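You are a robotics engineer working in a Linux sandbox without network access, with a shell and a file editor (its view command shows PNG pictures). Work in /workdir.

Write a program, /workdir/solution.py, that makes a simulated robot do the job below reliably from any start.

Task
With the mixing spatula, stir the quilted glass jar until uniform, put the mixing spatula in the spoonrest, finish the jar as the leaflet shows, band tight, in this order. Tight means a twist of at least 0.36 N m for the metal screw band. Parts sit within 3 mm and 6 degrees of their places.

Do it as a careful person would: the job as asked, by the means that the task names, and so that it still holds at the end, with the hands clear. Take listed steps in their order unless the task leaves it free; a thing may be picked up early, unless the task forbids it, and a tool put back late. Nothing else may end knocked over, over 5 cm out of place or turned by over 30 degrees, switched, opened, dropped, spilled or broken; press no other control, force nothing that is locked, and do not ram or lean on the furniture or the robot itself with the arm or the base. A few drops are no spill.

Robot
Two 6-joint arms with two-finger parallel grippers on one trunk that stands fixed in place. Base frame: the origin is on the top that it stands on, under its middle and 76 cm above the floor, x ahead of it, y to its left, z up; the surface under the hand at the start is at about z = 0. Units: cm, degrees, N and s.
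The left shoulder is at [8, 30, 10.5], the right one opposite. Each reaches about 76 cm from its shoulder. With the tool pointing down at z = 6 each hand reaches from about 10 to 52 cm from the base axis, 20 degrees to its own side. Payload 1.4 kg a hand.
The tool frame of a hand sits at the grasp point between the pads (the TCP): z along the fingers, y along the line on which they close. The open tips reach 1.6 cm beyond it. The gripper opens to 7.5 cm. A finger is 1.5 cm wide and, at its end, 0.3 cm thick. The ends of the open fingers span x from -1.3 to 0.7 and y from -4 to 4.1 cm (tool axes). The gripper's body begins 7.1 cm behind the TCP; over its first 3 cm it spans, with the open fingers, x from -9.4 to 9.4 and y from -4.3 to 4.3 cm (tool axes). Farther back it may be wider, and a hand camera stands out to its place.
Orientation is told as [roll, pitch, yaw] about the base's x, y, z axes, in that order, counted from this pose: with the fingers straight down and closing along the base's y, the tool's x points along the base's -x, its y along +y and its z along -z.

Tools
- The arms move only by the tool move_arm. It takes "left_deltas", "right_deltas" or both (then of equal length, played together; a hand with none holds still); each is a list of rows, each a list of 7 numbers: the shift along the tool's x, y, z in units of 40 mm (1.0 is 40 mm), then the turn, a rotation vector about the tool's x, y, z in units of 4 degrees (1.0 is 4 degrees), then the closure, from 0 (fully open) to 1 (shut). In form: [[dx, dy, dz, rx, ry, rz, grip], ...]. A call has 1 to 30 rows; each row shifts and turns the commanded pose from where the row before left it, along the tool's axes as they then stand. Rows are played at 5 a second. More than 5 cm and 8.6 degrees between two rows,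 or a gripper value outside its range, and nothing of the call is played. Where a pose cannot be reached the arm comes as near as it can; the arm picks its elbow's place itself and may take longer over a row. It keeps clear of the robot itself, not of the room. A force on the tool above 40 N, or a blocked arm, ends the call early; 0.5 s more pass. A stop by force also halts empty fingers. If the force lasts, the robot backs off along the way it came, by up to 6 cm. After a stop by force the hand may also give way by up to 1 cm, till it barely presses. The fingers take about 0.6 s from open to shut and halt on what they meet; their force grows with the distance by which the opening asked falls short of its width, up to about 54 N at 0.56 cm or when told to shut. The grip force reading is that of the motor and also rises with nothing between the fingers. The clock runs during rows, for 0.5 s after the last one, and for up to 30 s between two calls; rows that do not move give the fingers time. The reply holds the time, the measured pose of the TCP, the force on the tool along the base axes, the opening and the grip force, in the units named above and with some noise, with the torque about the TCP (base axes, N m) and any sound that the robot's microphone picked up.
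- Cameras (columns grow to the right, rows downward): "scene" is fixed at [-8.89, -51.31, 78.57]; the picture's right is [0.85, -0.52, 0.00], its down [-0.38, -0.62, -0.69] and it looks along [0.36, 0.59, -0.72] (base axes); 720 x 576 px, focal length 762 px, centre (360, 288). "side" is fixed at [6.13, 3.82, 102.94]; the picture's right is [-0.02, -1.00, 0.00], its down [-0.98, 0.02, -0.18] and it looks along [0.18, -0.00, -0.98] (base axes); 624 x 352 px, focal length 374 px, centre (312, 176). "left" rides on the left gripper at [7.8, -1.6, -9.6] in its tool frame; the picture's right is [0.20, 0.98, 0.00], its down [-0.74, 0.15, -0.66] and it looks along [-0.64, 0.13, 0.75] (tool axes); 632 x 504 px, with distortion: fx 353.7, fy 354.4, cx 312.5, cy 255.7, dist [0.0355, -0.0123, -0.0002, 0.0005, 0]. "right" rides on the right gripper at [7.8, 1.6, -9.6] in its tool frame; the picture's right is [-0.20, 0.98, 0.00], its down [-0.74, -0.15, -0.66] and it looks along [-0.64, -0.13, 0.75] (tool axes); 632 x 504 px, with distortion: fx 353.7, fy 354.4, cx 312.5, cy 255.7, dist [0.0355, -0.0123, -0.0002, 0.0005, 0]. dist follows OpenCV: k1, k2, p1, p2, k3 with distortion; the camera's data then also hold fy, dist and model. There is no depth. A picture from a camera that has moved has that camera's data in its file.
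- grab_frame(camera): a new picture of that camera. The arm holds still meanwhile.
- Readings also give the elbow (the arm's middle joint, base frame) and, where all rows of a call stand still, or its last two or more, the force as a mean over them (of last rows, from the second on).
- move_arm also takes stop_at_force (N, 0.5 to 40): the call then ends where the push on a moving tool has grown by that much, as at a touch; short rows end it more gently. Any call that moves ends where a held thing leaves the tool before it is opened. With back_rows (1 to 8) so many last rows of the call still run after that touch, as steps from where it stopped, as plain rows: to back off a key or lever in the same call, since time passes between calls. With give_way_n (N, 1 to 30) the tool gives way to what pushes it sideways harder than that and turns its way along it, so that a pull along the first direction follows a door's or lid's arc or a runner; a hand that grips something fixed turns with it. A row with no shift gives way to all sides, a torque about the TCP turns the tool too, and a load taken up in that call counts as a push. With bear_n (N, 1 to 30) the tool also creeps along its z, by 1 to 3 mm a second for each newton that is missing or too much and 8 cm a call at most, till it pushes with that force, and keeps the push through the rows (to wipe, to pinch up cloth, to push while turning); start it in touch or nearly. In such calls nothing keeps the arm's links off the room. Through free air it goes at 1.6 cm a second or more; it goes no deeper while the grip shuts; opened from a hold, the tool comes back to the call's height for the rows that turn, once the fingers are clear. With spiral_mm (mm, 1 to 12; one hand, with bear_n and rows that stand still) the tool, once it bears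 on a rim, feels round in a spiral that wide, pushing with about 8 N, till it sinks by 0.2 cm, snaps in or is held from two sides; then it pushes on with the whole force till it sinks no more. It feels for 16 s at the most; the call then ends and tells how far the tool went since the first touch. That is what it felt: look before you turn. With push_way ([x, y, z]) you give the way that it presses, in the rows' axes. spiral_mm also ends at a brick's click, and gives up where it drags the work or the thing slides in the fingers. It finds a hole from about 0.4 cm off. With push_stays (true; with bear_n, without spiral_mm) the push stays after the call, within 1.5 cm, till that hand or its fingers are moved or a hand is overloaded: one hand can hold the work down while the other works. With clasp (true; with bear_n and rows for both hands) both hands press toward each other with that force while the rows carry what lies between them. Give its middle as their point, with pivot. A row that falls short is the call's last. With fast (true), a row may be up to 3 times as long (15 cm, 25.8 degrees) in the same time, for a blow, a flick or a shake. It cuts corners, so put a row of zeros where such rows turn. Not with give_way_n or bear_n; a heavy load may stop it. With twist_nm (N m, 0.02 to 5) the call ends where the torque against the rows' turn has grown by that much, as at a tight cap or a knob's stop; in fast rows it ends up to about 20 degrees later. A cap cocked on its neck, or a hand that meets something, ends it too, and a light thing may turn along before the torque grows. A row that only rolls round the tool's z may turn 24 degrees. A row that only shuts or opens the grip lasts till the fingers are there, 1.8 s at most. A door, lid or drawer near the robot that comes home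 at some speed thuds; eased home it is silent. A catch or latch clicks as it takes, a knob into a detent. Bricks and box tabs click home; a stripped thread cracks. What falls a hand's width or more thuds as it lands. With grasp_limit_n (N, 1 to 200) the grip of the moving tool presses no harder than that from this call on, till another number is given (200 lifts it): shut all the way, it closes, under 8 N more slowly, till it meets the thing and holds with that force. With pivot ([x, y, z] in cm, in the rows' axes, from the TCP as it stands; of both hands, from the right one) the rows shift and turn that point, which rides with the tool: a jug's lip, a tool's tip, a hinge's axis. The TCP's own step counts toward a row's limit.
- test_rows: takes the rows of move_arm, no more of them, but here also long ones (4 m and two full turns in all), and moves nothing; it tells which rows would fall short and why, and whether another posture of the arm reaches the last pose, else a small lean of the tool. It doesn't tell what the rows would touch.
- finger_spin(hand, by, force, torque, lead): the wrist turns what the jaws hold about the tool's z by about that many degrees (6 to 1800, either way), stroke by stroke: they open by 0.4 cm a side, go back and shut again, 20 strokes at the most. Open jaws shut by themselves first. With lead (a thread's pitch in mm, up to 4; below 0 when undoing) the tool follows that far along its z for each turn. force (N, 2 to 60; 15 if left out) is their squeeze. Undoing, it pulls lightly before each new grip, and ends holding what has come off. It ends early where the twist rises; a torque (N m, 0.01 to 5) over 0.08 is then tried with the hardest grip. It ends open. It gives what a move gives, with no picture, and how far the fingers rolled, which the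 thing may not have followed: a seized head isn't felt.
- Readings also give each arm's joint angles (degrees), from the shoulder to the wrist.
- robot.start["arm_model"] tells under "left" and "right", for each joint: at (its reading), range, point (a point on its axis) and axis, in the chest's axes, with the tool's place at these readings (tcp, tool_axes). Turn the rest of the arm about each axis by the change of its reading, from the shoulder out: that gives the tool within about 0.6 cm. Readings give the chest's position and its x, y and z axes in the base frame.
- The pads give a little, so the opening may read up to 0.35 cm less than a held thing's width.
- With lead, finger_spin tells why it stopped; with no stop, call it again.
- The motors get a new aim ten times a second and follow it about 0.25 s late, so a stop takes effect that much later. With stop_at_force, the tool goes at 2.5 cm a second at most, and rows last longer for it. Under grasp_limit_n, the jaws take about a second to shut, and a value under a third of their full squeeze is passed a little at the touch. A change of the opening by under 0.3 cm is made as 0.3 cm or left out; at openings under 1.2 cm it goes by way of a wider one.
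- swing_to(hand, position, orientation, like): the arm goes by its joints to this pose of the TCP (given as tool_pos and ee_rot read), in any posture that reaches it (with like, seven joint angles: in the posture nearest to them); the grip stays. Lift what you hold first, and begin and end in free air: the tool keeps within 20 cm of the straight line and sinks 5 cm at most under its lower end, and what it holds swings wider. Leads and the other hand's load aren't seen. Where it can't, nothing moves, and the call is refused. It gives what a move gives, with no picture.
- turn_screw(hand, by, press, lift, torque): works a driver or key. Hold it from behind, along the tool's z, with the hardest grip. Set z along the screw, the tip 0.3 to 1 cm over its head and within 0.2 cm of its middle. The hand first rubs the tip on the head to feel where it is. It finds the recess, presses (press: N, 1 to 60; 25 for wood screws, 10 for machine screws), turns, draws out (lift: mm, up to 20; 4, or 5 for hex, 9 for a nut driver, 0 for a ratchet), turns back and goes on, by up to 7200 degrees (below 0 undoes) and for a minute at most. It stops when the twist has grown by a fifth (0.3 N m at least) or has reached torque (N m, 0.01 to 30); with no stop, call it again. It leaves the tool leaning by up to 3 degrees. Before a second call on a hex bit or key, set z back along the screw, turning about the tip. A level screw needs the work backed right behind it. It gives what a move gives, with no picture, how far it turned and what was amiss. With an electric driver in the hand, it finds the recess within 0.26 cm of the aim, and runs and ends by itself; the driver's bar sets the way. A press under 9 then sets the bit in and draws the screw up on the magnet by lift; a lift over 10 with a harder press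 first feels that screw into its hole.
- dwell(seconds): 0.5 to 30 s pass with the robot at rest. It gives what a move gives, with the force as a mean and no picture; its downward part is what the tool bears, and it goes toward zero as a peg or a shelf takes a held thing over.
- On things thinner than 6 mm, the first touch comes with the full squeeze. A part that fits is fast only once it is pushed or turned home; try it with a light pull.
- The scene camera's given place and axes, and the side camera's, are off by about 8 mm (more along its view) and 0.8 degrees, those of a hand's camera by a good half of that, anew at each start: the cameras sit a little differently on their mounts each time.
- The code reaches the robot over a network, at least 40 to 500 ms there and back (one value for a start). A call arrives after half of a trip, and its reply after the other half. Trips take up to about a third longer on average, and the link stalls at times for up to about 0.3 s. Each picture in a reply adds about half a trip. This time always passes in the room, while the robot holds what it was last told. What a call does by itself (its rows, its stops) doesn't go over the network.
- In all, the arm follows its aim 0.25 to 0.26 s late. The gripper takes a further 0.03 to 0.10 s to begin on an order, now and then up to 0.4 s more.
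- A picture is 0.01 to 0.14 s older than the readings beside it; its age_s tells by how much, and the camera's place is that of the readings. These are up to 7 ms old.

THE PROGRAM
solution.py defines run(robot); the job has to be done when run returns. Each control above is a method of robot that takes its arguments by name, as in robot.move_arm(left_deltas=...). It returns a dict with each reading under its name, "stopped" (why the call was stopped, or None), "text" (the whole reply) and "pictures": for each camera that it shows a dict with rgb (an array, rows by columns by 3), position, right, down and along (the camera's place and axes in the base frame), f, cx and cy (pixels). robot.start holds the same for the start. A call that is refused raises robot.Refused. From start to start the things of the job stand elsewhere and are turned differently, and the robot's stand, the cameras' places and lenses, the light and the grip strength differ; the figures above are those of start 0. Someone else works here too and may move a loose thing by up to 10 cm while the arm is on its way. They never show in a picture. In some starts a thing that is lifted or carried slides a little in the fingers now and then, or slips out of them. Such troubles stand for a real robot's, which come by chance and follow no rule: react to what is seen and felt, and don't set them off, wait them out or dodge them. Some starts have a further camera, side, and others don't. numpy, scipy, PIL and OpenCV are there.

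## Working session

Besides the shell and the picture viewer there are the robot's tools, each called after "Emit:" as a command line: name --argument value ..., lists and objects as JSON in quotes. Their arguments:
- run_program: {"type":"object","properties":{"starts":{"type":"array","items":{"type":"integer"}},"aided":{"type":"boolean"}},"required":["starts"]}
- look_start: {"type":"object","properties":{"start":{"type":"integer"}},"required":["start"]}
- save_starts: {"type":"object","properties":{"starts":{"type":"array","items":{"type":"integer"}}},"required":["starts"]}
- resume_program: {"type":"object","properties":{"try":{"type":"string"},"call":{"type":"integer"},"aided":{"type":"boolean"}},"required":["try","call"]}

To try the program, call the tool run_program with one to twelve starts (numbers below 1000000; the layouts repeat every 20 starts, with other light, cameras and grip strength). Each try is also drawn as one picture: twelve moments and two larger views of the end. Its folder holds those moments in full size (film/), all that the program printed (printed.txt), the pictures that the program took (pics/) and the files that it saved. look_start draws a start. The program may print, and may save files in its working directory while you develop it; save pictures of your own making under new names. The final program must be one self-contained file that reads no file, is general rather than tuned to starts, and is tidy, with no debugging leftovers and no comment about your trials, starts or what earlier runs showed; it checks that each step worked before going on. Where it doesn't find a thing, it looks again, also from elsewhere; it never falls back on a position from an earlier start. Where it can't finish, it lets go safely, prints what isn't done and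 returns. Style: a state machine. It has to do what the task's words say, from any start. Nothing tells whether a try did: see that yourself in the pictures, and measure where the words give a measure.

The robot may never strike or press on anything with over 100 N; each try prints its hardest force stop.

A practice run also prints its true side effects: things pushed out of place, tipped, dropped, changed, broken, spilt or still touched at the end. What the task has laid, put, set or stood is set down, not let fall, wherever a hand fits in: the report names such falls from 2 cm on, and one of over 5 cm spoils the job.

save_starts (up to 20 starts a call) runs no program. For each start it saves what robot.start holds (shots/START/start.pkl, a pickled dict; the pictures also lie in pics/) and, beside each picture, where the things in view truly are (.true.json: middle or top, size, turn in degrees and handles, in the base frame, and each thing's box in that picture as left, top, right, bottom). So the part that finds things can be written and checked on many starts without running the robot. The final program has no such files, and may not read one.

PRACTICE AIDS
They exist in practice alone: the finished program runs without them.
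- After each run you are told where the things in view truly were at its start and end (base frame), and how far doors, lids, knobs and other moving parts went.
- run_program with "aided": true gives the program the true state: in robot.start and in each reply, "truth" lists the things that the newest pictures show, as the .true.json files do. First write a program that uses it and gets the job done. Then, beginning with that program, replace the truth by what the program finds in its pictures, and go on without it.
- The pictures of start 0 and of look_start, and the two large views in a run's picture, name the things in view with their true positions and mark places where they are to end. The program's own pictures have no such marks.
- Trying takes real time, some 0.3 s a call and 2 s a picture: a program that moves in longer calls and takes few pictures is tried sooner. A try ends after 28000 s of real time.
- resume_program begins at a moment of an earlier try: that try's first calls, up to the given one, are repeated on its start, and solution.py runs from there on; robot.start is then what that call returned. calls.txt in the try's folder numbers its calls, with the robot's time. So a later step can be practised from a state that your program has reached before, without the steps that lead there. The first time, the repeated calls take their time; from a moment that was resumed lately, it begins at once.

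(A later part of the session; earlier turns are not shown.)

```bash
cd /workdir && cat src/g_take.py src/h_stir.py src/k_machine.py
```

```text
# ---------------------------------------------------------------- taking and letting go

def over(arm, tool, height):
    """The pose that high over another, or as high as the arm can hold it."""
    while height > 2 and arm.margin(shifted(tool, height * Z)) < 2:
        height -= 1
    return shifted(tool, height * Z)


def pick_up(bench, thing, grasps):
    """Grip a thing after two closer looks at it, and lift it."""
    arm = bench.arm_for(thing)
    bench.place(thing)
    grasp = bench.best_grasp(arm, thing, grasps)
    entry = pose(thing.entry * X) @ grasp
    beside = SLEEVE if thing in (Scoop, Vial) else ()
    arm.preset(thing.room)
    arm.travel(arm.posture(over(arm, bench.places[thing] @ entry, 7)))
    place = bench.measure(thing, [arm.look()], 0.45, beside)
    arm.move(shifted(place @ entry, 2 * Z), speed=6, still=1)
    place = bench.measure(thing, [arm.look()], 0.2, beside)
    short = arm.land(place @ entry, 1.7, gate=thing.gate)
    require(short < thing.shortfall + 0.1 * bench.tries,
            f"the fingers did not get down beside the {thing.name}")
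    if thing.entry:
        arm.move(place @ grasp, speed=3, still=1)
    arm.shut(thing.squeeze)
    require(abs(arm.opening - thing.width) < 0.3, f"the fingers missed the {thing.name}")
    hold = inverse(arm.pose) @ place
    off_centre = (hold @ grasp)[1, 3]
    arm.held, arm.hold, bench.origins[thing] = thing, shifted(hold, -off_centre * Y), place
    arm.askew = False
    del bench.places[thing]
    arm.move(over(arm, arm.target, 4), speed=4)


def take(bench, thing):
    """Have a thing in the hand; one that has turned in the fingers is set down and taken anew."""
    arm = bench.arm_for(thing)
    if arm.held and arm.askew:
        put_back(bench, arm)
    if not arm.held:
        pick_up(bench, thing, [thing.grasp])


def let_go(arm, width, lift):
    """Ease the push and the squeeze, so that nothing springs; then open and rise."""
    arm.press(0, arm.push_point)
    if arm.closure == 1 and arm.opening > 0.3:
        arm.shut(1)
    arm.open(width)
    arm.shift(lift * Z, speed=4, still=1)


def set_down(bench, arm, place):
    """Lower what a hand holds onto a place, let go, and see that it lies there."""
    thing, tool = arm.held, place @ inverse(arm.hold)
    arm.land(shifted(tool, -0.3 * Z), 2)
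    bench.places[thing] = place
    let_go(arm, thing.room, 3)
    return bench.measure(thing, [arm.look()])


def put_back(bench, arm):
    """Set what a hand holds down where it was taken."""
    place = bench.origins[arm.held]
    arm.travel(arm.posture(over(arm, place @ inverse(arm.hold), 5)))
    set_down(bench, arm, place)


def back_away(arm):
    """Get a hand out of whatever it was doing; what it carries, it keeps."""
    arm.anchor()
    if arm.held:
        way = Z
    else:
        way = -arm.pose[:3, 2]
        if arm.closure == 1 and arm.opening > 0.3:
            arm.open(arm.opening + 1.2)
    length = 4
    while length and arm.chain.margin(arm.joints_for(shifted(arm.target, length * way), arm.goal)) < 0:
        length -= 1
    arm.shift(length * way, speed=4)


def hook(arm, top, radius, tilt, twist=0.0):
    """Put a held ring over a rim: come down tilted, catch the rim with its low side, level it.

    top is the rim's pose, with the low side at its -x; twist is the ring's turn against it.
    """
    def tool(angle, slack, depth):
        ring = top @ pose((-radius - slack, 0, -depth), turn(-angle * Y)) @ level(radius * X, twist)
        return ring @ inverse(arm.hold)

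    slack, depth = tilt / 22, tilt / 25
    arm.move(tool(tilt, slack, -1.5), speed=6)
    arm.move(tool(tilt, slack, depth), speed=3)
    arm.move(tool(tilt, -0.4, depth), tool(tilt / 2, -0.4, depth), tool(0, -0.3, depth),
             tool(0, 0, depth + 0.1), speed=1.2, still=1)
    arm.dip(0.8, arm.hold[:3, 3])
    return top[2, 3] - (arm.pose @ arm.hold)[2, 3]


# ---------------------------------------------------------------- stirring

# One stroke, row by row: the share of the way out to the wall, and the height over the floor.
PLUNGE = ((0, 5.2), (-0.2, 2.6), (0, 0), (1, 0), (1, 2.6), (0.6, 5.2))
PLUNGES = 30                         # in one round
SWIRLS = 16                          # the turns round the jar that come before them all
SWEEP = (1.8, 2.7)                   # how far out the blade goes edgewise and flat on
FLOOR = 1.0                          # the height of the blade's tip at the jar's floor
EVEN = (0, 0, 0.11, 0.13, 0.16, 0.25)   # the share of brown on top that passes, round by round


def handy(bench, tool, spare):
    """Whether the right hand can hold the spatula so, and also that much nearer to the robot."""
    arm = bench.right
    tools = [shifted(tool, -spare * direction(yaw)) for yaw in (0, arm.bearing_of(tool))]
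    return (bench.room_for(arm, Spatula, tool)[0] > 1
            and arm.margin(shifted(tool, 5 * Z), tool, *tools) > 4
            and arm.may_go(shifted(tool, 4 * Z), *tools))


def roomy_spot(bench, lying, grasp):
    """The nearest bare spot to which a grasp brings the spatula, with room for the proper one."""
    def bare(spot):
        line = apply(spot, np.linspace(-Spatula.tip, Spatula.tip, 12))
        gaps = [other.distance(frame, line).min() for other, frame in bench.places.items()]
        return min(*gaps, *Spatula.distance(spot, bench.clutter)) > 2

    spots = [level((x, y, lying[2, 3]), yaw)
             for x in range(23, 34, 2) for y in range(-26, 0, 2) for yaw in range(-60, 21, 10)]
    spots.sort(key=lambda spot: apart(spot, lying) + gap(spot, lying)[1] / 10)
    return next((spot for spot in spots if bare(spot) and handy(bench, spot @ grasp, 0.5)
                 and handy(bench, spot @ Spatula.grasp, 2.5)), lying)


def take_spatula(bench, thing):
    """Take the spatula by its handle; where that lies too near the robot, move it out first."""
    arm = bench.right
    if bench.stirring and not arm.held:
        take_from_jar(bench)
    bench.stirring = False
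    if not arm.held and not handy(bench, bench.place(Spatula) @ Spatula.grasp, 0.8):
        pick_up(bench, Spatula, Spatula.middle_grasps)
        bench.origins[Spatula] = roomy_spot(bench, bench.origins[Spatula], inverse(arm.hold))
        arm.askew = True
    take(bench, Spatula)


def standing_spatula(bench, views):
    """The pose of a spatula that stands in the jar, by the yellow of its handle, or None."""
    disc = [radius * direction(yaw) for radius in np.arange(0, 2.8, 0.3) for yaw in range(0, 360, 10)]
    feet, rims = np.array(list(itertools.product(disc[::7], disc))).transpose(1, 0, 2)
    ups = unit(rims + (Jar.top - FLOOR) * Z - feet)
    upright = upright_spatula(bench, FLOOR) @ bench.right.hold
    tip = apply(upright, Spatula.tip)
    points = tip + feet[:, None] + ups[:, None] * np.arange(10, 17, 0.5)[:, None]
    yellows = []
    for view in views:
        colour = cv2.GaussianBlur(np.log(view.rgb + np.float32(25)), (0, 0), 2)
        yellow = colour[..., :2].min(2) - colour[..., 2]
        yellows.append(sample((yellow - np.median(yellow)) * clear_mask(view), view.project(points)))
    scores = np.min(yellows, 0).clip(0, 0.3).mean(1)
    best = scores.argmax()
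    if scores[best] < 0.12:
        return None
    lean = turn(np.degrees(np.cross(Z, ups[best])))
    return pose(tip + feet[best], lean @ upright[:3, :3]) @ pose(-Spatula.tip)


def take_from_jar(bench):
    """Grip a spatula that has slipped into the jar, as nearly as may be as before, and draw it up."""
    def reachable(tool):
        joints = [arm.joints_for(tool @ pose(-back * Z), arm.goal) for back in (0, 4)]
        return min(map(arm.chain.margin, joints)) > 4

    arm = bench.right
    back_away(arm)
    place = standing_spatula(bench, side_views(bench))
    if place is None:
        return
    aligned = place @ inverse(arm.hold)
    upright = tips_at(apply(aligned, TIP), upright_spatula(bench, FLOOR)[:3, :3])
    tool = next(filter(reachable, (blend(aligned, upright, share / 4) for share in range(4))), upright)
    arm.preset(Spatula.room + 1)
    arm.move(tool @ pose(-4 * Z), speed=6)
    arm.move(tool, speed=3, still=1)
    arm.shut()
    require(abs(arm.opening - Spatula.width) < 0.3, "the fingers missed the spatula")
    pitch = turn_vector(inverse(tool) @ aligned)[1]
    arm.held, arm.askew = Spatula, False
    arm.hold = pose(TIP, turn(pitch * Y)) @ pose(-TIP) @ arm.hold
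    arm.shift(10 * Z, speed=4)


def side_views(bench):
    """Two pictures of the jar from the side, by the left hand."""
    arm, jar = bench.left, bench.place(Jar)
    yaws = arm.bearing_of(jar) + np.array([27, -33])
    postures = [arm.posture(pose(jar[:3, 3] + 13 * Z - 12 * direction(yaw), hand_turn(yaw, 33)))
                for yaw in yaws]
    views = []
    for posture in sorted(postures, key=lambda posture: np.abs(posture - arm.goal).max()):
        arm.travel(posture)
        views.append(arm.look())
    bench.measure_jar(views)
    return views


def upright_spatula(bench, height):
    """The hand's pose that holds the spatula on the jar's axis, its tip at a height."""
    arm, jar = bench.right, bench.place(Jar)
    rotation = turn((arm.bearing_of(jar) - 120) * Z) @ turn(90 * Y)
    return pose(jar[:3, 3] + height * Z, rotation) @ pose(-Spatula.tip) @ inverse(arm.hold)


def side_grip(centre, yaw, back=0.0):
    """The left hand's pose on the jar's neck or band, from the side."""
    return pose(centre - back * direction(yaw), hand_turn(yaw, 68)) @ pose(-0.8 * Z)


def side_yaw(bench):
    """The heading of the left hand in that grip; it leaves room for the right one."""
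    return bench.right.bearing_of(bench.place(Jar)) - 83


def hold_neck(bench):
    """Take the jar by its neck in the left hand, and press it on the table."""
    arm, yaw = bench.left, side_yaw(bench)
    neck = bench.places[Jar][:3, 3] + 9.3 * Z
    arm.move(side_grip(neck + Z, yaw, 7), side_grip(neck, yaw, 3))
    arm.move(side_grip(neck, yaw), speed=3)
    arm.shut()
    require(abs(arm.opening - Jar.neck) < 0.25, "the left hand missed the jar's neck")
    arm.press(8, 0.8 * Z)


def sweep(arm, path):
    """Run the blade along a path about where it stands, easing in and out; the wrist stays still."""
    rows = np.arange(len(path))
    path = np.array(path) * np.minimum(1, np.minimum(rows / 3, rows[::-1] / 6))[:, None]
    path = path @ np.c_[(arm.target @ arm.hold)[:3, 1:3], Z].T
    levers = np.radians(arm.levers(arm.goal, apply(arm.hold, Spatula.tip)))[:3]
    arm.play(arm.goal + np.c_[path @ np.linalg.inv(levers), 0 * path])


def swirl(arm):
    """Stir round and round along the wall."""
    yaws = np.linspace(0, 360 * SWIRLS, 7 * SWIRLS + 1)
    sweep(arm, [(*(SWEEP * direction(yaw)[:2]), 0.3) for yaw in yaws])


def fold(arm):
    """Stroke by stroke, all round the jar: plunge in the middle, push out to the wall, draw up.

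    The sticky brown sugar rides up on the white; these strokes carry it down again.
    """
    walls = [SWEEP * direction(90 + 137.5 * count)[:2] for count in range(PLUNGES)]
    sweep(arm, [(*(share * wall), height) for wall in walls for share, height in PLUNGE])


def stir_round(bench):
    """Hold the jar, stir it, and take both hands off it again."""
    left, right = bench.arms
    right.travel(bench.overhand(upright_spatula(bench, 12)))
    bench.stirring = True
    bench.measure_held(right, side_views(bench), (0.4, 0.3, 0.5, 0, 4, 2), 1.6 if bench.browns else 1)
    hold_neck(bench)
    right.move(upright_spatula(bench, 11), speed=5, still=1)
    bench.measure_held(right, [left.look()], (0.25, 0.05, 0.1, 0, 4, 0), leeway=1.8)
    right.move(upright_spatula(bench, 11), upright_spatula(bench, FLOOR), speed=8)
    if not bench.browns:
        swirl(right)
    fold(right)
    right.move(upright_spatula(bench, 11), speed=8, still=1)
    bench.measure_held(right, [left.look()], (0.25, 0.05, 0.1, 0, 4, 0), leeway=2)
    left.press(0, left.push_point)
    left.open()
    left.shift(-5 * direction(side_yaw(bench)))
    right.move(upright_spatula(bench, 12.5), speed=12)
    bench.stirring = False
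    right.swing(right.goal - 45 * SWIVEL)


def brown_share(bench):
    """Look down into the jar: how much of the top of its contents is brown."""
    arm, jar = bench.left, bench.place(Jar)
    rotation = hand_turn(arm.bearing_of(jar) + 105, -16)
    arm.travel(arm.posture(pose(jar[:3, 3] + 25.5 * Z - rotation @ arm.mount[:3, 3], rotation)))
    view = arm.look()
    jar, _ = fit_edges(Jar.edges, jar, [view], (0.35, 0.35, 0.2, 0, 0, 0))
    bench.park(arm)
    x, y = np.mgrid[-2.6:2.6:100j, -2.6:2.6:100j]
    image = np.log(cv2.GaussianBlur(view.rgb, (0, 0), 0.6) + np.float32(8))
    colours = sample(image, view.project(apply(jar, np.dstack([x, y, 5 + 0 * x]))))
    warm = (colours[..., 0] - colours[..., 2])[np.hypot(x, y) < 2.6]
    return np.mean(warm > np.percentile(warm, 10) + 0.3)


def stir(bench, thing):
    """Stir in rounds until no more than specks of the brown sugar show on top."""
    while not any(brown < even for brown, even in zip(bench.browns, EVEN)):
        if len(bench.browns) == len(EVEN):
            bench.flaws.append("stir until uniform")
            return
        stir_round(bench)
        bench.browns.append(brown_share(bench))


def lay_spatula(bench, thing):
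    """Lay the spatula along the middle of the spoonrest."""
    arm = bench.right
    bench.park(bench.left)
    bench.place(Spoonrest)
    floor = pose(1.45 * Z)
    grasp = bench.best_grasp(arm, Spoonrest, [floor @ inverse(arm.hold)])
    arm.travel(arm.posture(over(arm, bench.places[Spoonrest] @ grasp, 6)))
    view = arm.look()
    rest = bench.measure(Spoonrest, [view])
    bench.measure_held(arm, [view], (0.3, 0.1, 0.2, 0, 3, 1), leeway=2.2)
    lying = inverse(rest) @ set_down(bench, arm, rest @ floor)
    ends = apply(lying, [Spatula.tip, -Spatula.tip])
    require((np.abs(ends[:, :2]) < (12, 2.8)).all(), "the spatula is not in the spoonrest")


# ---------------------------------------------------------------- the state machine

TRIES = 6

# state: (step, its thing, the state to go to if it fails); if it works, the next one follows.
STATES = {
    "survey the table": (lambda bench, thing: bench.survey(), None, "survey the table"),
    "take the spatula": (take_spatula, Spatula, "take the spatula"),
    "stir": (stir, Spatula, "take the spatula"),
    "lay the spatula in the spoonrest": (lay_spatula, Spatula, "take the spatula"),
    "take the lid": (take, Lid, "take the lid"),
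    "lay the lid on": (lay_lid, Lid, "take the lid"),
    "centre the lid": (centre_lid, Lid, "centre the lid"),
    "take the band": (take, Band, "take the band"),
    "start the band": (start_band, Band, "centre the lid"),
    "tighten the band": (tighten_band, Band, "tighten the band"),
    "take the label": (take_label, Label, "take the label"),
    "stick the label on": (stick_label, Label, "take the label"),
    "smooth the label": (smooth_label, Label, "smooth the label"),
    "take the collar": (take, Collar, "take the collar"),
    "fit the collar": (fit_collar, Collar, "take the collar"),
    "seat the collar": (seat_collar, Collar, "seat the collar"),
    "take the scoop": (take, Scoop, "take the scoop"),
    "stand the scoop in its ear": (stand_in_ear, Scoop, "take the scoop"),
    "take the vial": (take, Vial, "take the vial"),
    "stand the vial in its ear": (stand_in_ear, Vial, "take the vial"),
}
ORDER = [*STATES, "done"]


def attempt(action, *arguments):
    """Whether an action worked; if not, say why."""
    try:
        action(*arguments)
    except StepFailed as failure:
        print(f"  {failure}")
        return False
    return True


def work(bench, state):
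    """Run the states from one on; gives the state at which it ends."""
    failures = dict.fromkeys(STATES, 0)
    while state != "done":
        step, thing, fallback = STATES[state]
        bench.tries = failures[state]
        if attempt(step, bench, thing):
            state = ORDER[ORDER.index(state) + 1]
            continue
        for arm in bench.arms:
            attempt(back_away, arm)
        failures[state] += 1
        if failures[state] == TRIES:
            break
        state = fallback
    return state


def finish(bench, state):
    for arm in bench.arms:
        if arm.held:
            attempt(put_back, bench, arm)
        attempt(bench.park, arm)
    undone = bench.flaws + ORDER[ORDER.index(state):-1]
    print("Not done: " + "; ".join(undone) if undone else "The jar is finished.")


def run(robot):
    bench = Bench(robot)
    finish(bench, work(bench, ORDER[0]))
```

```bash
cd /workdir && cat src/i_close.py src/j_dress.py; cat tmp/trouble.py
```

```text
# ---------------------------------------------------------------- lid and band

TIGHT = 0.55                         # the 0.36 asked for, and what the readings may be off by
STROKE = 63                          # the hands meet if the left one turns much farther


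def come_to_jar(bench, yaw, aside, spread):
    """Carry the left hand's load beside the jar, and measure both from there."""
    arm, jar = bench.left, bench.place(Jar)
    arm.travel(arm.posture(level(jar[:3, 3] + 13 * Z + aside, yaw) @ arm.held.grasp))
    views = [arm.look()]
    bench.measure_held(arm, views, spread)
    return bench.measure_jar(views)


def lay_lid(bench, thing):
    """Lay the lid on the jar's rim."""
    arm = bench.left
    bench.park(bench.right)
    yaw = arm.bearing_of(bench.place(Jar)) + 45
    jar = come_to_jar(bench, yaw, 7 * direction(yaw + 65), (0.3, 0.1, 0.2, 2, 4, 0))
    place = level(jar[:3, 3] + Lid.seat * Z, yaw)
    arm.move(shifted(place, 2.5 * Z) @ inverse(arm.hold), speed=6)
    arm.land(shifted(place, 0.5 * Z) @ inverse(arm.hold), 1.2, arm.hold[:3, 3])
    bench.places[Lid] = place
    let_go(arm, FULL_OPENING, 2)
    lid = bench.measure(Lid, [arm.look()])
    require(apart(lid, place) < 1.2, "the lid is not on the jar")
    bench.crown, bench.table = Lid, lid[2, 3] - Lid.seat
    bench.places[Jar], bench.axis = bench.foot(lid), bench.foot(jar)[:3, 3]


def nudge_lid(bench, offset):
    """Push a lid that overhangs the neck back, with the side of the shut fingers."""
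    def tool(radius, height):
        return tips_at(bench.axis + radius * unit(offset) + height * Z, rotation)

    arm, outside = bench.left, np.linalg.norm(offset) + 4.6
    bearing = arm.bearing_of(pose(bench.axis))
    rotation = hand_turn(bearing + (heading(offset) - bearing) % 180 - 90)
    arm.preset(0)
    arm.travel(arm.posture(tool(outside, 12.4)))
    arm.move(tool(outside, 9.5), tool(3.6, 9.5), tool(4.6, 9.5), tool(4.6, 12.4), speed=3)


def lid_offset(bench, rotation):
    """Hover over the lid with open fingers, and see how far it lies off the jar's axis."""
    arm, jar = bench.left, bench.place(Jar)
    arm.preset()
    arm.travel(arm.posture(tips_at(jar[:3, 3] + 12.4 * Z, rotation)))
    bench.measure_jar([arm.look()])
    if apart(bench.places[Jar], pose(bench.axis)) > 1.6:
        bench.axis = bench.places[Jar][:3, 3]
    return bench.places[Jar][:3, 3] - bench.axis


def centre_lid(bench, thing):
    """Bring the lid flush with the neck: the fingers close up to both, from two sides."""
    arm, leeway = bench.left, 0.28 + 0.07 * bench.tries
    if arm.held:
        put_back(bench, arm)
    for angle in (45, -45):
        rotation = hand_turn(arm.bearing_of(bench.place(Jar)) + angle)
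        offset = lid_offset(bench, rotation)
        if abs(offset @ rotation[:, 1]) > 0.35:
            nudge_lid(bench, offset)
            offset = lid_offset(bench, rotation)
        short = arm.land(tips_at(bench.axis + offset / 2 + (Lid.seat - 1.15) * Z, rotation), 1.9)
        require(short < 0.55, "the fingers did not get down beside the lid")
        arm.open(Lid.width + 0.2)
        let_go(arm, FULL_OPENING, 3)
        require(abs(lid_offset(bench, rotation) @ rotation[:, 1]) < leeway, "the lid has slid aside")


def start_band(bench, thing):
    """Put the band over the lid and press it onto the start of its thread."""
    arm = bench.left
    bench.park(bench.right)
    yaw, side = arm.bearing_of(bench.place(Jar)) + 85, (0, 180, -85)[bench.tries % 3]
    come_to_jar(bench, yaw, 7 * direction(yaw + 55), (0.3, 0.1, 0.2, 2, 3, 0))
    rim = level(bench.places[Jar][:3, 3] + Lid.seat * Z, yaw + side)
    require(hook(arm, rim, 3.45, 19, -side) > 0.28, "the band did not go over the lid")
    arm.press(12, arm.hold[:3, 3])
    bench.crown, bench.proud = Band, 0.6
    let_go(arm, FULL_OPENING, 3)


def hold_jar(bench, yaw):
    """Take the jar's body in the right hand, which points along yaw."""
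    def tool(back, up=0.0):
        place = bench.places[Jar][:3, 3] + (5.4 + up) * Z - (1.3 + back) * direction(yaw)
        return pose(place, hand_turn(yaw - 180, -48))

    arm = bench.right
    arm.preset()
    arm.travel(bench.overhand(tool(6, 7)))
    bench.measure_jar([arm.look()])
    arm.move(tool(4), speed=8)
    arm.move(tool(0), speed=4)
    arm.shut()
    require(abs(arm.opening - Jar.width) < 0.35, "the right hand missed the jar")


def twist_band(bench, band, yaw):
    """One stroke on the band, in shorter steps as it gets tight; gives its middle as felt."""
    def felt():
        across = left.pose[:3, 1] * (1, 1, 0)
        return band + across * (across @ (apply(left.pose, 0.8 * Z) - band))

    left, right = bench.arms
    left.move(side_grip(band, yaw, 3))
    left.move(side_grip(band, yaw), speed=3)
    left.shut()
    require(abs(left.opening - Band.width) < 0.2, "the left hand missed the band")
    band, angle = felt(), 0
    if bench.proud > 0.5:
        left.press(4, 0.8 * Z)
    while angle < STROKE and bench.twist < TIGHT:
        angle = min(STROKE, angle + (13 if bench.twist < 0.2 else 4))
        left.move(side_grip(band, yaw - angle), speed=4, still=2)
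        bench.twist = max(bench.twist, (left.torque[2] - right.torque[2]) / 2)
    bench.proud = max(0, bench.proud - Band.pitch * angle / 360)
    if left.push:
        left.press(0, 0.8 * Z)
    band = felt()
    left.open()
    left.move(side_grip(band, yaw - angle), side_grip(band, yaw - angle, 3), speed=4)
    return band


def tighten_band(bench, thing):
    """Hold the jar with one hand and turn the band with the other till it is tight."""
    left, right = bench.arms
    jar, yaw = bench.place(Jar), side_yaw(bench)
    left.preset()
    left.travel(left.posture(tips_at(jar[:3, 3] + 13 * Z, hand_turn(left.bearing_of(jar) + 45))))
    bench.measure_jar([left.look()])
    band = bench.places[Jar][:3, 3] + (Band.seat + 1.1) * Z
    left.travel(left.posture(side_grip(band + 6 * Z, yaw, 6)))
    hold_jar(bench, yaw + 146)
    for _ in range(14):
        if bench.twist < TIGHT:
            band = twist_band(bench, band, yaw)
    left.shift(4 * Z - 3 * left.pose[:3, 2], speed=8)
    right.open()
    right.shift(-6 * direction(yaw + 146), speed=4)
    require(bench.twist >= TIGHT, "the band does not get tight")
    require(bench.proud < 0.25, "the band binds before it is down")

# ---------------------------------------------------------------- the label

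PINCH = -0.8                         # a label peels more easily from one side of its middle
FOLD = -0.8 * X                      # where it bends, in its own frame
CREASE = TIP + 0.3 * Z               # and in the tool's


def label_grip(frame, tip, pitch, roll=0.0, width=0.0):
    """The pose of a hand that closes on a label's faces, its lower fingertip at tip."""
    rotation = turn(roll * X) @ turn(pitch * Y) @ hand_turn(5, 90) @ turn(90 * Z)
    return frame @ tips_at(tip, rotation) @ pose(Y * width / 2)


def measure_label(bench, views, least):
    """See how the label stands in the hand: peeling leaves a crease that may spring back."""
    arm = bench.left
    crease = arm.pose @ bench.crease
    bent = [crease @ pose(0, turn(-bend * Y)) @ pose(-FOLD) for bend in range(-40, 51, 15)]
    fits = [fit_edges(Label.front, guess, views, (0.25, 0.2, 0.2, 4, 7, 0)) for guess in bent]
    label, share = max(fits, key=lambda fit: fit[1])
    arm.held, arm.hold = Label if share > least else None, inverse(arm.pose) @ label
    require(arm.held, "the label is not in the hand")


def hold_board(bench):
    """Press the board down with the right hand's fingertips, inside the collar."""
    arm = bench.right
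    tool = tips_at(bench.places[Collar][:3, 3] + (0, 1.4, 2.2), hand_turn(100, 38))
    arm.preset(0)
    arm.travel(arm.posture(shifted(tool, (0, -3, 4))))
    arm.move(tool, speed=5)
    arm.dip(2.7)
    arm.press(27)


def peel(bench, label):
    """Lift the pinched edge and rock it till the glue lets go; tells whether it did."""
    arm = bench.left
    for height, roll in ((1.1, -12), (1.4, 6), (1.7, -16), (1.7, 8), (1.9, -24)):
        arm.move(label_grip(label, (height / 3 - 1.2, PINCH, height), 50, roll), speed=2, still=1)
        bench.rig.feel()
        if arm.force[2] > -2.5:
            return True
    return False


def take_label(bench, thing):
    """Pinch the label's free edge and peel it off its block."""
    left, right = bench.arms
    if left.held is Label:
        return
    bench.place(Collar)
    label = bench.places[Label] = pose(bench.place(Label)[:3, 3], bench.place(Board)[:3, :3])
    left.preset(3)
    left.travel(left.posture(label_grip(label, (-4, 0, 2.5), 50, width=3), SIDEWAYS))
    hold_board(bench)
    label = bench.measure(Label, [left.look()])
    under = [(-3.2, 1), (-3.2, -1.05), (-1.55, -1.05), (-1.2, 0.25)]
    left.move(*[label_grip(label, (x, PINCH, z), 50, width=3) for x, z in under], speed=3, still=1)
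    left.one_sided((2.5, 2, 1.5, 1, 0.5, 0, 0, 0), -1)
    aside = apply(inverse(label) @ left.pose, TIP)[1]
    if not peel(bench, label):
        left.move(label_grip(label, (-1.2, PINCH, 0.4), 50), speed=2)
        left.open(1.5)
        left.move(label_grip(label, (-3.5, PINCH, -0.5), 50, width=1.5), speed=3)
        raise StepFailed("the label does not come off its block")
    left.move(label_grip(label, (-1, PINCH, 3), 50), label_grip(label, (-1, PINCH, 9), 42))
    right.press(0)
    right.shift(4 * Z)
    bench.origins[Label] = label
    bench.crease = inverse(left.pose) @ pose(apply(left.pose, CREASE), label[:3, :3]) @ pose(-aside * Y)
    measure_label(bench, [left.look()], 0.55)


def aim_label(bench):
    """Bring the label's crease exactly over its place, watched by both cameras.

    Its far edge may rest and slide on the lid meanwhile: only its face sticks.
    """
    def look():
        measure_label(bench, bench.both_views()[1], 0.45)
        return level(bench.places[Jar][:3, 3] + Label.seat * Z), apply(arm.hold, FOLD)

    def hovering(pitch):
        tool = label_grip(top, FOLD + 1.8 * Z, pitch)
        return shifted(tool, (apply(top, FOLD) - apply(tool, crease)) * (1, 1, 0))

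    arm = bench.left
    bench.watch()
    bench.measure_jar([bench.right.look()])
    top = level(bench.places[Jar][:3, 3] + Label.seat * Z)
    arm.travel(arm.posture(label_grip(top, (-1, PINCH, 4.5), 55), arm.goal), still=2)
    top, crease = look()
    arm.move(hovering(45), hovering(78), speed=3, still=1)
    for count in range(1, 5):
        top, crease = look()
        error = (apply(top, FOLD) - apply(arm.pose, crease)) * (1, 1, 0)
        if np.linalg.norm(error) < 0.04 * count:
            break
        arm.settle(shifted(arm.pose, error), crease, 0.04)
    return top


def stick_label(bench, thing):
    """Set the label's far edge on the lid, lay the rest down and press it on."""
    arm, top = bench.left, aim_label(bench)
    arm.dip(apply(arm.pose, CREASE)[2] - top[2, 3] - 0.2)
    x, y, _ = apply(inverse(top) @ arm.pose, CREASE)
    arm.held = None
    arm.move(label_grip(top, (x, y, 0.1), 94), speed=3, still=1)
    arm.dip(0.3)
    arm.press(9)
    arm.one_sided((0.4, 0.8, 0.8, 1.2, 1.6, 1.6, 1.6), 1)
    let_go(arm, 1.6, 1.5)


def smooth_label(bench, thing):
    """Dab the label down, and see that it lies in the middle of the lid."""
    arm, jar = bench.left, bench.place(Jar)
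    top = level(jar[:3, 3] + Label.seat * Z)
    arm.preset(0)
    for x, y in ((0.8, -0.8), (0.8, 0.8), (-1.5, 0.7), (-1.5, -0.7)):
        arm.move(label_grip(top, (x, y, 1.2), 80), label_grip(top, (x, y, 0.3), 80), speed=4)
        arm.dip(0.6)
        arm.press(6)
        let_go(arm, 0, 1.5)
    bench.park(arm)
    view = bench.right.look()
    band = bench.measure_jar([view])
    seat = shifted(band, (Label.seat - Band.seat) * Z)
    label, share = fit_edges(Label.edges[:1], seat, [view], (0.2, 0.2, 0.05, 0, 0, 0))
    if share < Label.least or apart(label, seat) > 0.35:
        bench.flaws.append("stick the label in the middle of the lid")


# ---------------------------------------------------------------- collar, scoop and vial

def fit_collar(bench, thing):
    """Put the collar over the band, its ears to the left and the right."""
    arm = bench.left
    bench.watch()
    band = come_to_jar(bench, 0, -4.5 * Y, (0.3, 0.3, 0.2, 4, 1, 5))
    depth = hook(arm, level(band[:3, 3] + Band.size[2] * Z, 90), 3.7, 12, -90)
    require(depth > 0.45, "the collar did not go over the band")
    bench.crown, bench.places[Jar] = Collar, level(bench.places[Jar][:3, 3])
    let_go(arm, Collar.room, 2.5)


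def seat_collar(bench, thing):
    """Press the collar home with the open fingers."""
    arm, jar = bench.left, bench.place(Jar)
    tool = tips_at(jar[:3, 3] + (Collar.seat + 1.8) * Z, hand_turn(-80, 13))
    arm.preset(6.6)
    arm.travel(arm.posture(shifted(tool, 1.5 * Z)))
    collar = bench.measure_jar([arm.look()])
    arm.move(tips_at(collar[:3, 3] + 1.8 * Z, tool[:3, :3]), speed=4)
    arm.dip(0.6)
    arm.press(22)
    let_go(arm, 6.6, 2.5)
    collar = bench.measure_jar([arm.look()])
    require(abs(yaw_of(collar)) < 6, "the collar is askew")


def find_stem(thing, guess, views):
    """Fit the held scoop or vial; its warm colour tells its stem from like edges behind it."""
    def fit(depth):
        frame, share = fit_edges(STEM + thing.edges[:3], shifted(guess, depth * sight), views,
                                 (0.15, 0.15, 0.15, 1.5, 3, 0))
        stem = apply(frame, [np.linspace(0.4 * Z, 3 * Z, 12)])
        red, _, blue = np.log([sample(view.rgb, view.project(stem))[0] + 25.0 for view in views]).T
        return frame, share + 0.3 * (degree(red - blue, 0.4).mean(0).min() - 0.8)

    sight = unit(guess[:3, 3] - views[0].camera[:3, 3])
    return max(map(fit, (-0.9, -0.45, 0, 0.45)), key=lambda found: found[1])


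def stand_in_ear(bench, thing):
    """Stand the scoop or the vial in its ear of the collar, watched by both cameras."""
    def aim():
        collar, views = bench.both_views()
        bench.note_hold(arm, *find_stem(thing, arm.pose @ first_hold, views))
        return collar @ pose(ear)

    arm, ear = bench.left, np.array([0, thing.ear, Collar.size[2]])
    first_hold = arm.hold
    bench.watch()
    hole = shifted(bench.place(Jar), Collar.seat * Z) @ pose(ear)
    arm.travel(arm.posture(shifted(hole @ inverse(arm.hold), 1.2 * Z)), still=2)
    for _ in range(3):
        hole = aim()
        if apart(hole, arm.pose @ arm.hold) < 0.09 and tilt_of(arm.pose @ arm.hold) < 3:
            break
        tool = shifted(hole @ inverse(arm.hold), 0.5 * Z)
        arm.move(tool, speed=2)
        arm.settle(tool, arm.hold[:3, 3])
    arm.dip((arm.pose @ arm.hold)[2, 3] - hole[2, 3] + 0.7, arm.hold[:3, 3])
    require((arm.pose @ arm.hold)[2, 3] < hole[2, 3] - 0.35, f"the {thing.name} missed its hole")
    arm.move(shifted(hole @ inverse(arm.hold), (0.2 - thing.stem) * Z), speed=2, still=1)
    let_go(arm, thing.room, 4.5)
    view = arm.look()
    bench.places[thing] = seat = bench.measure_jar([view]) @ pose(ear - thing.stem * Z)
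    require(gap(bench.measure(thing, [view], 0.2), seat)[0] < 0.6, f"the {thing.name} is not home")


import sys; sys.path.insert(0,'/workdir')
from wrap import *
DROPS={1:[(0,0,6,0),(0,2.2,0,0)],2:[(0,-2.2,5,0),(1.5,0,4,0)],3:[(-1.4,1,5,0),(0,0,0,1)]}
# false beliefs: state -> (thing, dx, dy)
LIES={4:{'stir':(Jar,-4,-5),'lay the spatula in the spoonrest':(Spoonrest,-6,-5),'take the lid':(Lid,-3,6),'take the band':(Band,-6,-2)},
      6:{'lay the lid on':(Jar,-5,-4),'centre the lid':(Jar,-3,5),'start the band':(Jar,-5,-4),'take the label':(Label,-5,-3)},
      7:{'tighten the band':(Jar,-5,-4),'stick the label on':(Jar,-5,-3),'fit the collar':(Jar,-5,-3),'stand the scoop in its ear':(Jar,-4,-3)}}
# let go at a height after the lift, at a place
FALLS={10:{'lay the lid on':(22,2,9)},11:{'start the band':(22,3,10)},13:{'fit the collar':(22,4,10)},15:{'start the band':(36,24,10),'lay the lid on':(19,22,5)}}
def dropper(todo):
    fold=core.fold
    def f(arm):
        fold(arm)
        if not todo: return
        a,b,h,nudge=todo.pop(0);F=arm.target@arm.hold
        arm.shift(h*Z,speed=10);arm.shift(a*F[:3,1]+b*F[:3,2],speed=10);arm.open(3)
        arm.move(arm.target@pose((0,4.0*nudge,-1*abs(nudge))),arm.target@pose((0,4.0*nudge,-4)));arm.shut()
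        raise StepFailed('dropped on purpose')
    core.fold=f
def once(state,action):
    step,*rest=STATES[state];done=[]
    def g(b,th):
        if not done: done.append(1);action(b)
        return step(b,th)
    STATES[state]=(g,*rest)
def lie(th,dx,dy):
    def f(b): b.places[th]=shifted(b.places[th],(dx,dy,0));log('   LIE',th.name)
    return f
def fall(x,y,z):
    def f(b):
        a=b.left;th=a.held;a.travel(a.posture(level((x,y,z),a.bearing_of(pose((x,y,0)))+(90 if th is Collar else 0))@inverse(a.hold)))
        a.open(th.room);a.shift(3*Z);a.shut();raise StepFailed('dropped on purpose')
    return f
def setup(s):
    if s in DROPS or s in LIES or s in FALLS: core.PLUNGES=2;core.SWIRLS=2;core.EVEN=(2,)
    if s in DROPS: dropper(list(DROPS[s]))
    for st,x in LIES.get(s,{}).items(): once(st,lie(*x))
    for st,x in FALLS.get(s,{}).items(): once(st,fall(*x))
    return {1:'take the lid',2:'take the lid',3:'take the lid',4:'start the band',6:'stick the label on',10:'take the band',11:'take the label',15:'take the label',13:'take the scoop',7:'take the vial'}.get(s,'centre the lid')
def run(robot):
    P=np.array(robot.start['pictures']['scene']['position'])
    s=next((s for s in range(20) if np.abs(np.array(pickle.load(open(f'/workdir/shots/{s}/start.pkl','rb'))['pictures']['scene']['position'])-P).max()<.02),None)
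    go(robot,until=setup(s))
```

```bash
cd /workdir && cat wrap.py; for s in 9 0; do echo == $s; grep -i -E "brown|stir|FAIL|hand " runs/071_start$s/log.txt | head -14 | cut -c1-200; done
```

```text
"""instrumented run of the state machine"""
from meas import *
import copy
KEY={'jar':'quilted','lid':'flat metal','band':'screw band','label':'scrub label','collar':'collar','scoop':'scoop','vial':'vial','spatula':'spatula','spoonrest':'spoonrest','board':'board'}
def short(n): return next((k for k,v in KEY.items() if v in n),n)
def go(robot,resume=None,until=None,scene=True,skip=(),edit=None):
    if resume:
        d=load(resume,robot);bench=d['bench'];R=bench.rig.robot;state=d['state']
    else: R=Proxy(robot);bench=Bench(R);state=ORDER[0]
    was={};fits=[];views={};cnt=[0]
    def moved(name=None,kw=None,rep=None):
        for n,t in R.truth.items():
            if n=='lid' or any(a.held and KEY[a.held.name] in n for a in bench.arms): continue
            c=np.array(t.get('centre',t.get('top')));now=(c,t.get('tilt',0),t.get('yaw',0))
            if n in was and np.linalg.norm(c-was[n][0])<.25 and abs(now[1]-was[n][1])<3 and abs(wrap(now[2]-was[n][2]))<(999 if 'band' in n else 2 if 'quilted' in n else 4): continue
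            if n in was: log('      ~',R.n,short(n),c,'y%d t%d'%(now[2],now[1]))
            was[n]=now
    moved();R.hook=moved
    look=Arm.look
    def look2(a):
        v=look(a);v.n=R.n;v.side=a.side;views[v.n]=v;return v
    Arm.look=look2
    fe=core.fit_edges;lc=core.locate
    def fe2(edges,guess,vs,spread,*a,fe=fe,**k):
        F,q=fe(edges,guess,vs,spread,*a,**k);fr=sys._getframe(1)
        if fr.f_code.co_name=='locate': return F,q
        th=fr.f_locals.get('thing') or getattr(fr.f_locals.get('arm'),'held',None)
        name=th.name if th else '?';t=R.T(KEY.get(name,'?'));c=t.get('centre',t.get('top'))
        fits.append(dict(name=name,by=fr.f_code.co_name,edges=edges,guess=guess,F=F,q=q,spread=spread,views=[v.n for v in vs],truth=t))
        if fr.f_code.co_name!='find': log('   fit',len(fits)-1,name,fr.f_code.co_name[7:],[v.side[0]+str(v.n) for v in vs],F[:3,3],'y%.0f t%.0f q%.2f'%(yaw_of(F),tilt_of(F),q),'d%.2f'%gap(F,guess)[0],'T',c,t.get('tilt') or '')
        return F,q
    import functools;core.fit_edges=fe2;core.locate=functools.partial(fe2,fe=lc)
    fd=Survey.find
    def fd2(s,th,*a,**k):
        F=fd(s,th,*a,**k);t=R.T(KEY.get(th.name,'?'));log('   find',th.name,None if F is None else '%s %d'%(F[:3,3],yaw_of(F)),'T',t.get('centre',t.get('top')),t['yaw']);return F
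    Survey.find=fd2
    def traced(owner,name,fmt):
        f=getattr(owner,name)
        def g(*a,**k):
            r=f(*a,**k);log('  ',name,R.n,fmt(a,r));return r
        setattr(owner,name,g)
    traced(Arm,'shut',lambda a,r:'%s %s'%(a[0].opening,a[0].force.round(1)))
    traced(Arm,'one_sided',lambda a,r:a[0].opening)
    traced(Arm,'land',lambda a,r:apply(a[0].pose,TIP)-apply(a[1],TIP))
    traced(Rig,'feel',lambda a,r:(a[0].left.force,a[0].right.force))
    traced(core,'hook',lambda a,r:round(r,2));traced(core,'twist_band',lambda a,r:'%.2f %s jar %s band %s'%(a[0].twist,r-a[1],R.T('quilted')['yaw'],R.T('screw band')['yaw']))
    traced(core,'brown_share',lambda a,r:(round(r,3),R.T('quilted')['centre'],R.T('quilted')['yaw'],time.strftime('%T')));traced(core,'standing_spatula',lambda a,r:(None if r is None else (r[:3,3],r[:3,0]),R.T('spatula')))
    class End(Exception): pass
    def wrapstep(name,f):
        def g(b,th):
            if name==until: raise End
            cnt[0]+=1;rig=b.rig;rig.robot=None;pickle.dump(dict(rig=rig,bench=b,n=R.n,truth=R.truth,state=name),open('c%d.pkl'%R.n,'wb'));rig.robot=R
            log('==',name,'call',R.n,'t',R.t,time.strftime('%T'))
            if name in skip: return
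            try: return f(b,th)
            except StepFailed as e: log('!!',name,R.n,e);print('!',name,R.n,end='');raise
            finally:
                if scene and name!=ORDER[0] and not name.startswith('take'): R.grab_frame(camera='scene')
        return g
    for k,v in list(STATES.items()): STATES[k]=(wrapstep(k,v[0]),)+v[1:]
    try:
        if edit: state=edit(bench) or state
        core.finish(bench,core.work(bench,state))
    except End: print('until',R.n)
    finally:
        log('end call',R.n,'t',R.t,time.strftime('%T'),'support',[a.support for a in bench.arms])
        out={}
        for n,v in views.items(): w=copy.copy(v);w.rgb=w.grey=None;out[n]=w
        pickle.dump(dict(fits=fits,views=out),open('fits.pkl','wb'))
def fits_of(run):
    d=pickle.load(open(f'/workdir/runs/{run}/fits.pkl','rb'))
    files={s:sorted(f for f in glob.glob(f'/workdir/runs/{run}/pics/*_{s}.png') if not os.path.basename(f).startswith('000_')) for s in('left','right')}
    for s in files:
        for v,f in zip([v for n,v in sorted(d['views'].items()) if v.side==s],files[s]): v.file=f
    class V(dict):
        def __getitem__(s,n):
            v=dict.__getitem__(s,n)
            if v.rgb is None: v.rgb=cv2.imread(v.file)[:,:,::-1].copy();v.grey=cv2.cvtColor(v.rgb,cv2.COLOR_RGB2GRAY)
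            return v
    return d['fits'],V(d['views'])

def show(run,ks,size=330,cols=4):
    fits,V=fits_of(run);ims=[]
    for k in ks:
        f=fits[k];ims+=[overlay(V[n],f['edges'],f['F'],size) for n in f['views'][:2]]
    montage(ims,cols,size)
== 9
== stir call 99 t 203.6 02:15:12
   brown_share 131 (np.float64(0.127), [31.1, 5.1, 5.1], -90.0, '02:25:38')
   brown_share 159 (np.float64(0.064), [31.4, 4.9, 5.1], -90.0, '02:31:56')
   brown_share 188 (np.float64(0.053), [31.4, 4.8, 5.1], -91.0, '02:38:00')
== 0
== stir call 94 t 172.1 02:15:28
   brown_share 127 (np.float64(0.136), [31.2, 5.0, 5.1], -90.0, '02:25:41')
   brown_share 156 (np.float64(0.11), [31.2, 5.0, 5.1], -90.0, '02:31:42')
   brown_share 185 (np.float64(0.079), [31.3, 4.9, 5.1], -90.0, '02:37:24')
```

```bash
cd /workdir && for s in 6 13; do echo == $s; sed -n '/== stir/,/== lay the lid/p' runs/071_start$s/log.txt | head -50 | cut -c1-170; done
```

```text
== 6
== stir call 72 t 154.6 02:15:05
   fit 23 jar  ['l75', 'l77'] [31.03  6.1  -0.36] y0 t0 q0.58 d0.08 T [31.1, 5.1, 5.1] 
   fit 24 spatula _held ['l75', 'l77'] [31.2   5.97 20.52] y113 t91 q0.81 d0.29 T [30.9, 5.0, 20.8] 90
   shut 80 6.5 [-0.8  0.4 -0.2]
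   fit 25 spatula _held ['l83'] [31.08  6.05 19.02] y177 t90 q0.77 d0.08 T [30.9, 5.0, 19.3] 89
   fit 26 spatula _held ['l88'] [31.2   5.9  18.65] y-73 t84 q0.33 d0.33 T [30.7, 5.4, 19.3] 97
!! stir 88 the spatula does not lie in the hand as it should
== take the spatula call 94 t 202.7 02:17:08
   land 97 [0.19 0.19 0.45]
   shut 99 1.18 [-0.2 -0.1  0.5]
      ~ 100 spatula [ 26.8 -16.3   0.3] y-23 t0
   fit 27 spatula  ['r102'] [ 27.63 -15.67  -0.13] y-22 t0 q0.67 d0.40 T [26.8, -16.3, 0.3] 
   fit 28 spatula  ['r105'] [ 27.59 -15.72  -0.17] y-21 t0 q0.78 d0.08 T [26.8, -16.3, 0.3] 
   fit 29 spatula  ['r107'] [ 27.61 -15.75  -0.12] y-21 t0 q0.60 d0.07 T [26.8, -16.3, 0.3] 
   land 109 [0.1  0.19 0.43]
   shut 110 1.09 [-0.9 -1.3  1.5]
== stir call 111 t 237.1 02:17:44
   fit 30 jar  ['l114', 'l116'] [30.87  6.15 -0.3 ] y0 t0 q0.55 d0.17 T [31.1, 5.1, 5.1] 
   fit 31 spatula _held ['l114', 'l116'] [31.33  6.15 20.44] y93 t91 q0.88 d0.45 T [31.0, 5.1, 20.7] 90
   shut 119 6.5 [-0.6  0.5  0.3]
   fit 32 spatula _held ['l122'] [30.93  6.08 19.25] y-86 t89 q0.81 d0.09 T [30.7, 5.1, 19.5] 89
   fit 33 spatula _held ['l127'] [30.8   6.28 19.41] y119 t99 q0.53 d0.18 T [30.4, 5.5, 19.6] 97
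   fit 34 ? hare ['l134'] [31.06  6.09 -0.48] y0 t0 q0.62 d0.24 T None 
   brown_share 135 (np.float64(0.371), [31.1, 5.1, 5.1], -90.0, '02:20:06')
== lay the spatula in the spoonrest call 136 t 299.1 02:20:07
   fit 35 spoonrest  ['r140'] [42.1  -5.76 -0.58] y92 t0 q0.59 d0.48 T [42.0, -7.5, 0.4] 
   fit 36 spatula _held ['r140'] [42.23 -6.45  7.17] y91 t1 q0.85 d0.36 T [42.1, -7.3, 7.3] 3
   land 142 [0.09 0.05 0.13]
   shut 144 1.18 [-1.  -0.3  0.3]
      ~ 145 spatula [42.1 -6.7  0.7] y90 t0
   fit 37 spatula  ['r147'] [42.19 -5.89  0.76] y92 t0 q0.63 d0.19 T [42.1, -6.7, 0.7] 
== take the lid call 148 t 324.8 02:20:39
   fit 38 lid  ['l151'] [23.42 16.27  1.82] y0 t0 q0.81 d0.15 T [23.9, 15.5, 2.1] 
   fit 39 lid  ['l153'] [23.43 16.31  1.85] y0 t0 q0.78 d0.05 T [23.9, 15.5, 2.1] 
   land 157 [-0.39  0.13 -0.12]
   shut 158 6.66 [-0.5  0.3  1.4]
== lay the lid on call 159 t 343.3 02:20:57
== 13
== stir call 72 t 140.9 02:14:24
   fit 23 jar  ['l75', 'l77'] [31.09  4.28 -0.05] y0 t0 q0.61 d0.23 T [31.1, 5.1, 5.1] 
   fit 24 spatula _held ['l75', 'l77'] [30.95  4.24 20.56] y-6 t90 q0.81 d0.39 T [31.0, 4.9, 20.6] 90
   shut 80 6.48 [-1.2  0.7  0.2]
   fit 25 spatula _held ['l83'] [31.17  3.93 19.17] y45 t90 q0.69 d0.30 T [31.1, 4.8, 19.5] 90
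   fit 26 spatula _held ['l88'] [31.19  4.15 19.01] y-72 t84 q0.33 d0.13 T [31.0, 5.4, 19.4] 98
!! stir 88 the spatula does not lie in the hand as it should
== take the spatula call 94 t 185.8 02:16:15
   land 97 [0.23 0.37 0.3 ]
   shut 99 1.15 [ 0.3 -0.3  1. ]
      ~ 100 spatula [ 26.1 -15.8   0.3] y3 t0
   fit 27 spatula  ['r102'] [ 25.41 -16.53   0.03] y1 t0 q0.68 d0.64 T [26.1, -15.8, 0.3] 
   fit 28 spatula  ['r105'] [ 25.44 -16.55  -0.12] y1 t0 q0.75 d0.16 T [26.1, -15.8, 0.3] 
   fit 29 spatula  ['r107'] [ 25.43 -16.64  -0.02] y1 t0 q0.66 d0.14 T [26.1, -15.8, 0.3] 
   land 114 [0.04 0.18 0.37]
   shut 115 1.08 [-1.3 -1.1  2.2]
== stir call 116 t 225.6 02:16:56
   fit 30 jar  ['l119', 'l121'] [31.17  4.27 -0.05] y0 t0 q0.62 d0.23 T [31.2, 5.1, 5.1] 
   fit 31 spatula _held ['l119', 'l121'] [31.06  4.33 20.45] y-172 t90 q0.80 d0.42 T [31.0, 5.0, 20.5] 90
   shut 124 6.48 [-1.7  0.8  0.1]
   fit 32 spatula _held ['l127'] [31.31  4.13 18.92] y89 t90 q0.73 d0.43 T [31.2, 5.0, 19.3] 90
   fit 33 spatula _held ['l132'] [31.28  4.4  19.22] y117 t98 q0.82 d0.27 T [31.1, 5.3, 19.7] 97
   fit 34 ? hare ['l140'] [31.29  4.21 -0.37] y0 t0 q0.43 d0.17 T None 
   brown_share 141 (np.float64(0.43), [31.2, 5.0, 5.1], -91.0, '02:19:13')
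== lay the spatula in the spoonrest call 142 t 284.6 02:19:15
   fit 35 spoonrest  ['r146'] [41.32 -7.9  -0.39] y88 t0 q0.67 d0.78 T [42.0, -7.5, 0.4] 
   fit 36 spatula _held ['r146'] [41.43 -8.78  7.33] y86 t3 q0.77 d0.18 T [42.0, -7.8, 7.6] 1
   land 152 [-0.08 -0.02 -0.05]
   shut 154 1.18 [-0.7 -0.2  0.5]
      ~ 155 spatula [42.  -6.9  0.7] y91 t0
      ~ 156 spatula [42.3 -6.8  0.9] y89 t2
   fit 37 spatula  ['r157'] [41.45 -8.61  0.9 ] y87 t0 q0.77 d0.74 T [42.3, -6.8, 0.7] 4
== take the lid call 158 t 311.3 02:19:52
   fit 38 lid  ['l161'] [26.06 13.8   1.99] y20 t0 q0.90 d0.31 T [25.6, 14.4, 2.1] 
   fit 39 lid  ['l163'] [26.12 13.75  2.02] y20 t0 q0.90 d0.08 T [25.6, 14.4, 2.1] 
   land 168 [-0.19  0.15 -0.12]
      ~ 169 lid [25.5 14.7  2.1] y-93 t0
   shut 169 6.67 [-0.4  0.3  0.6]
== lay the lid on call 170 t 329.2 02:20:16
```

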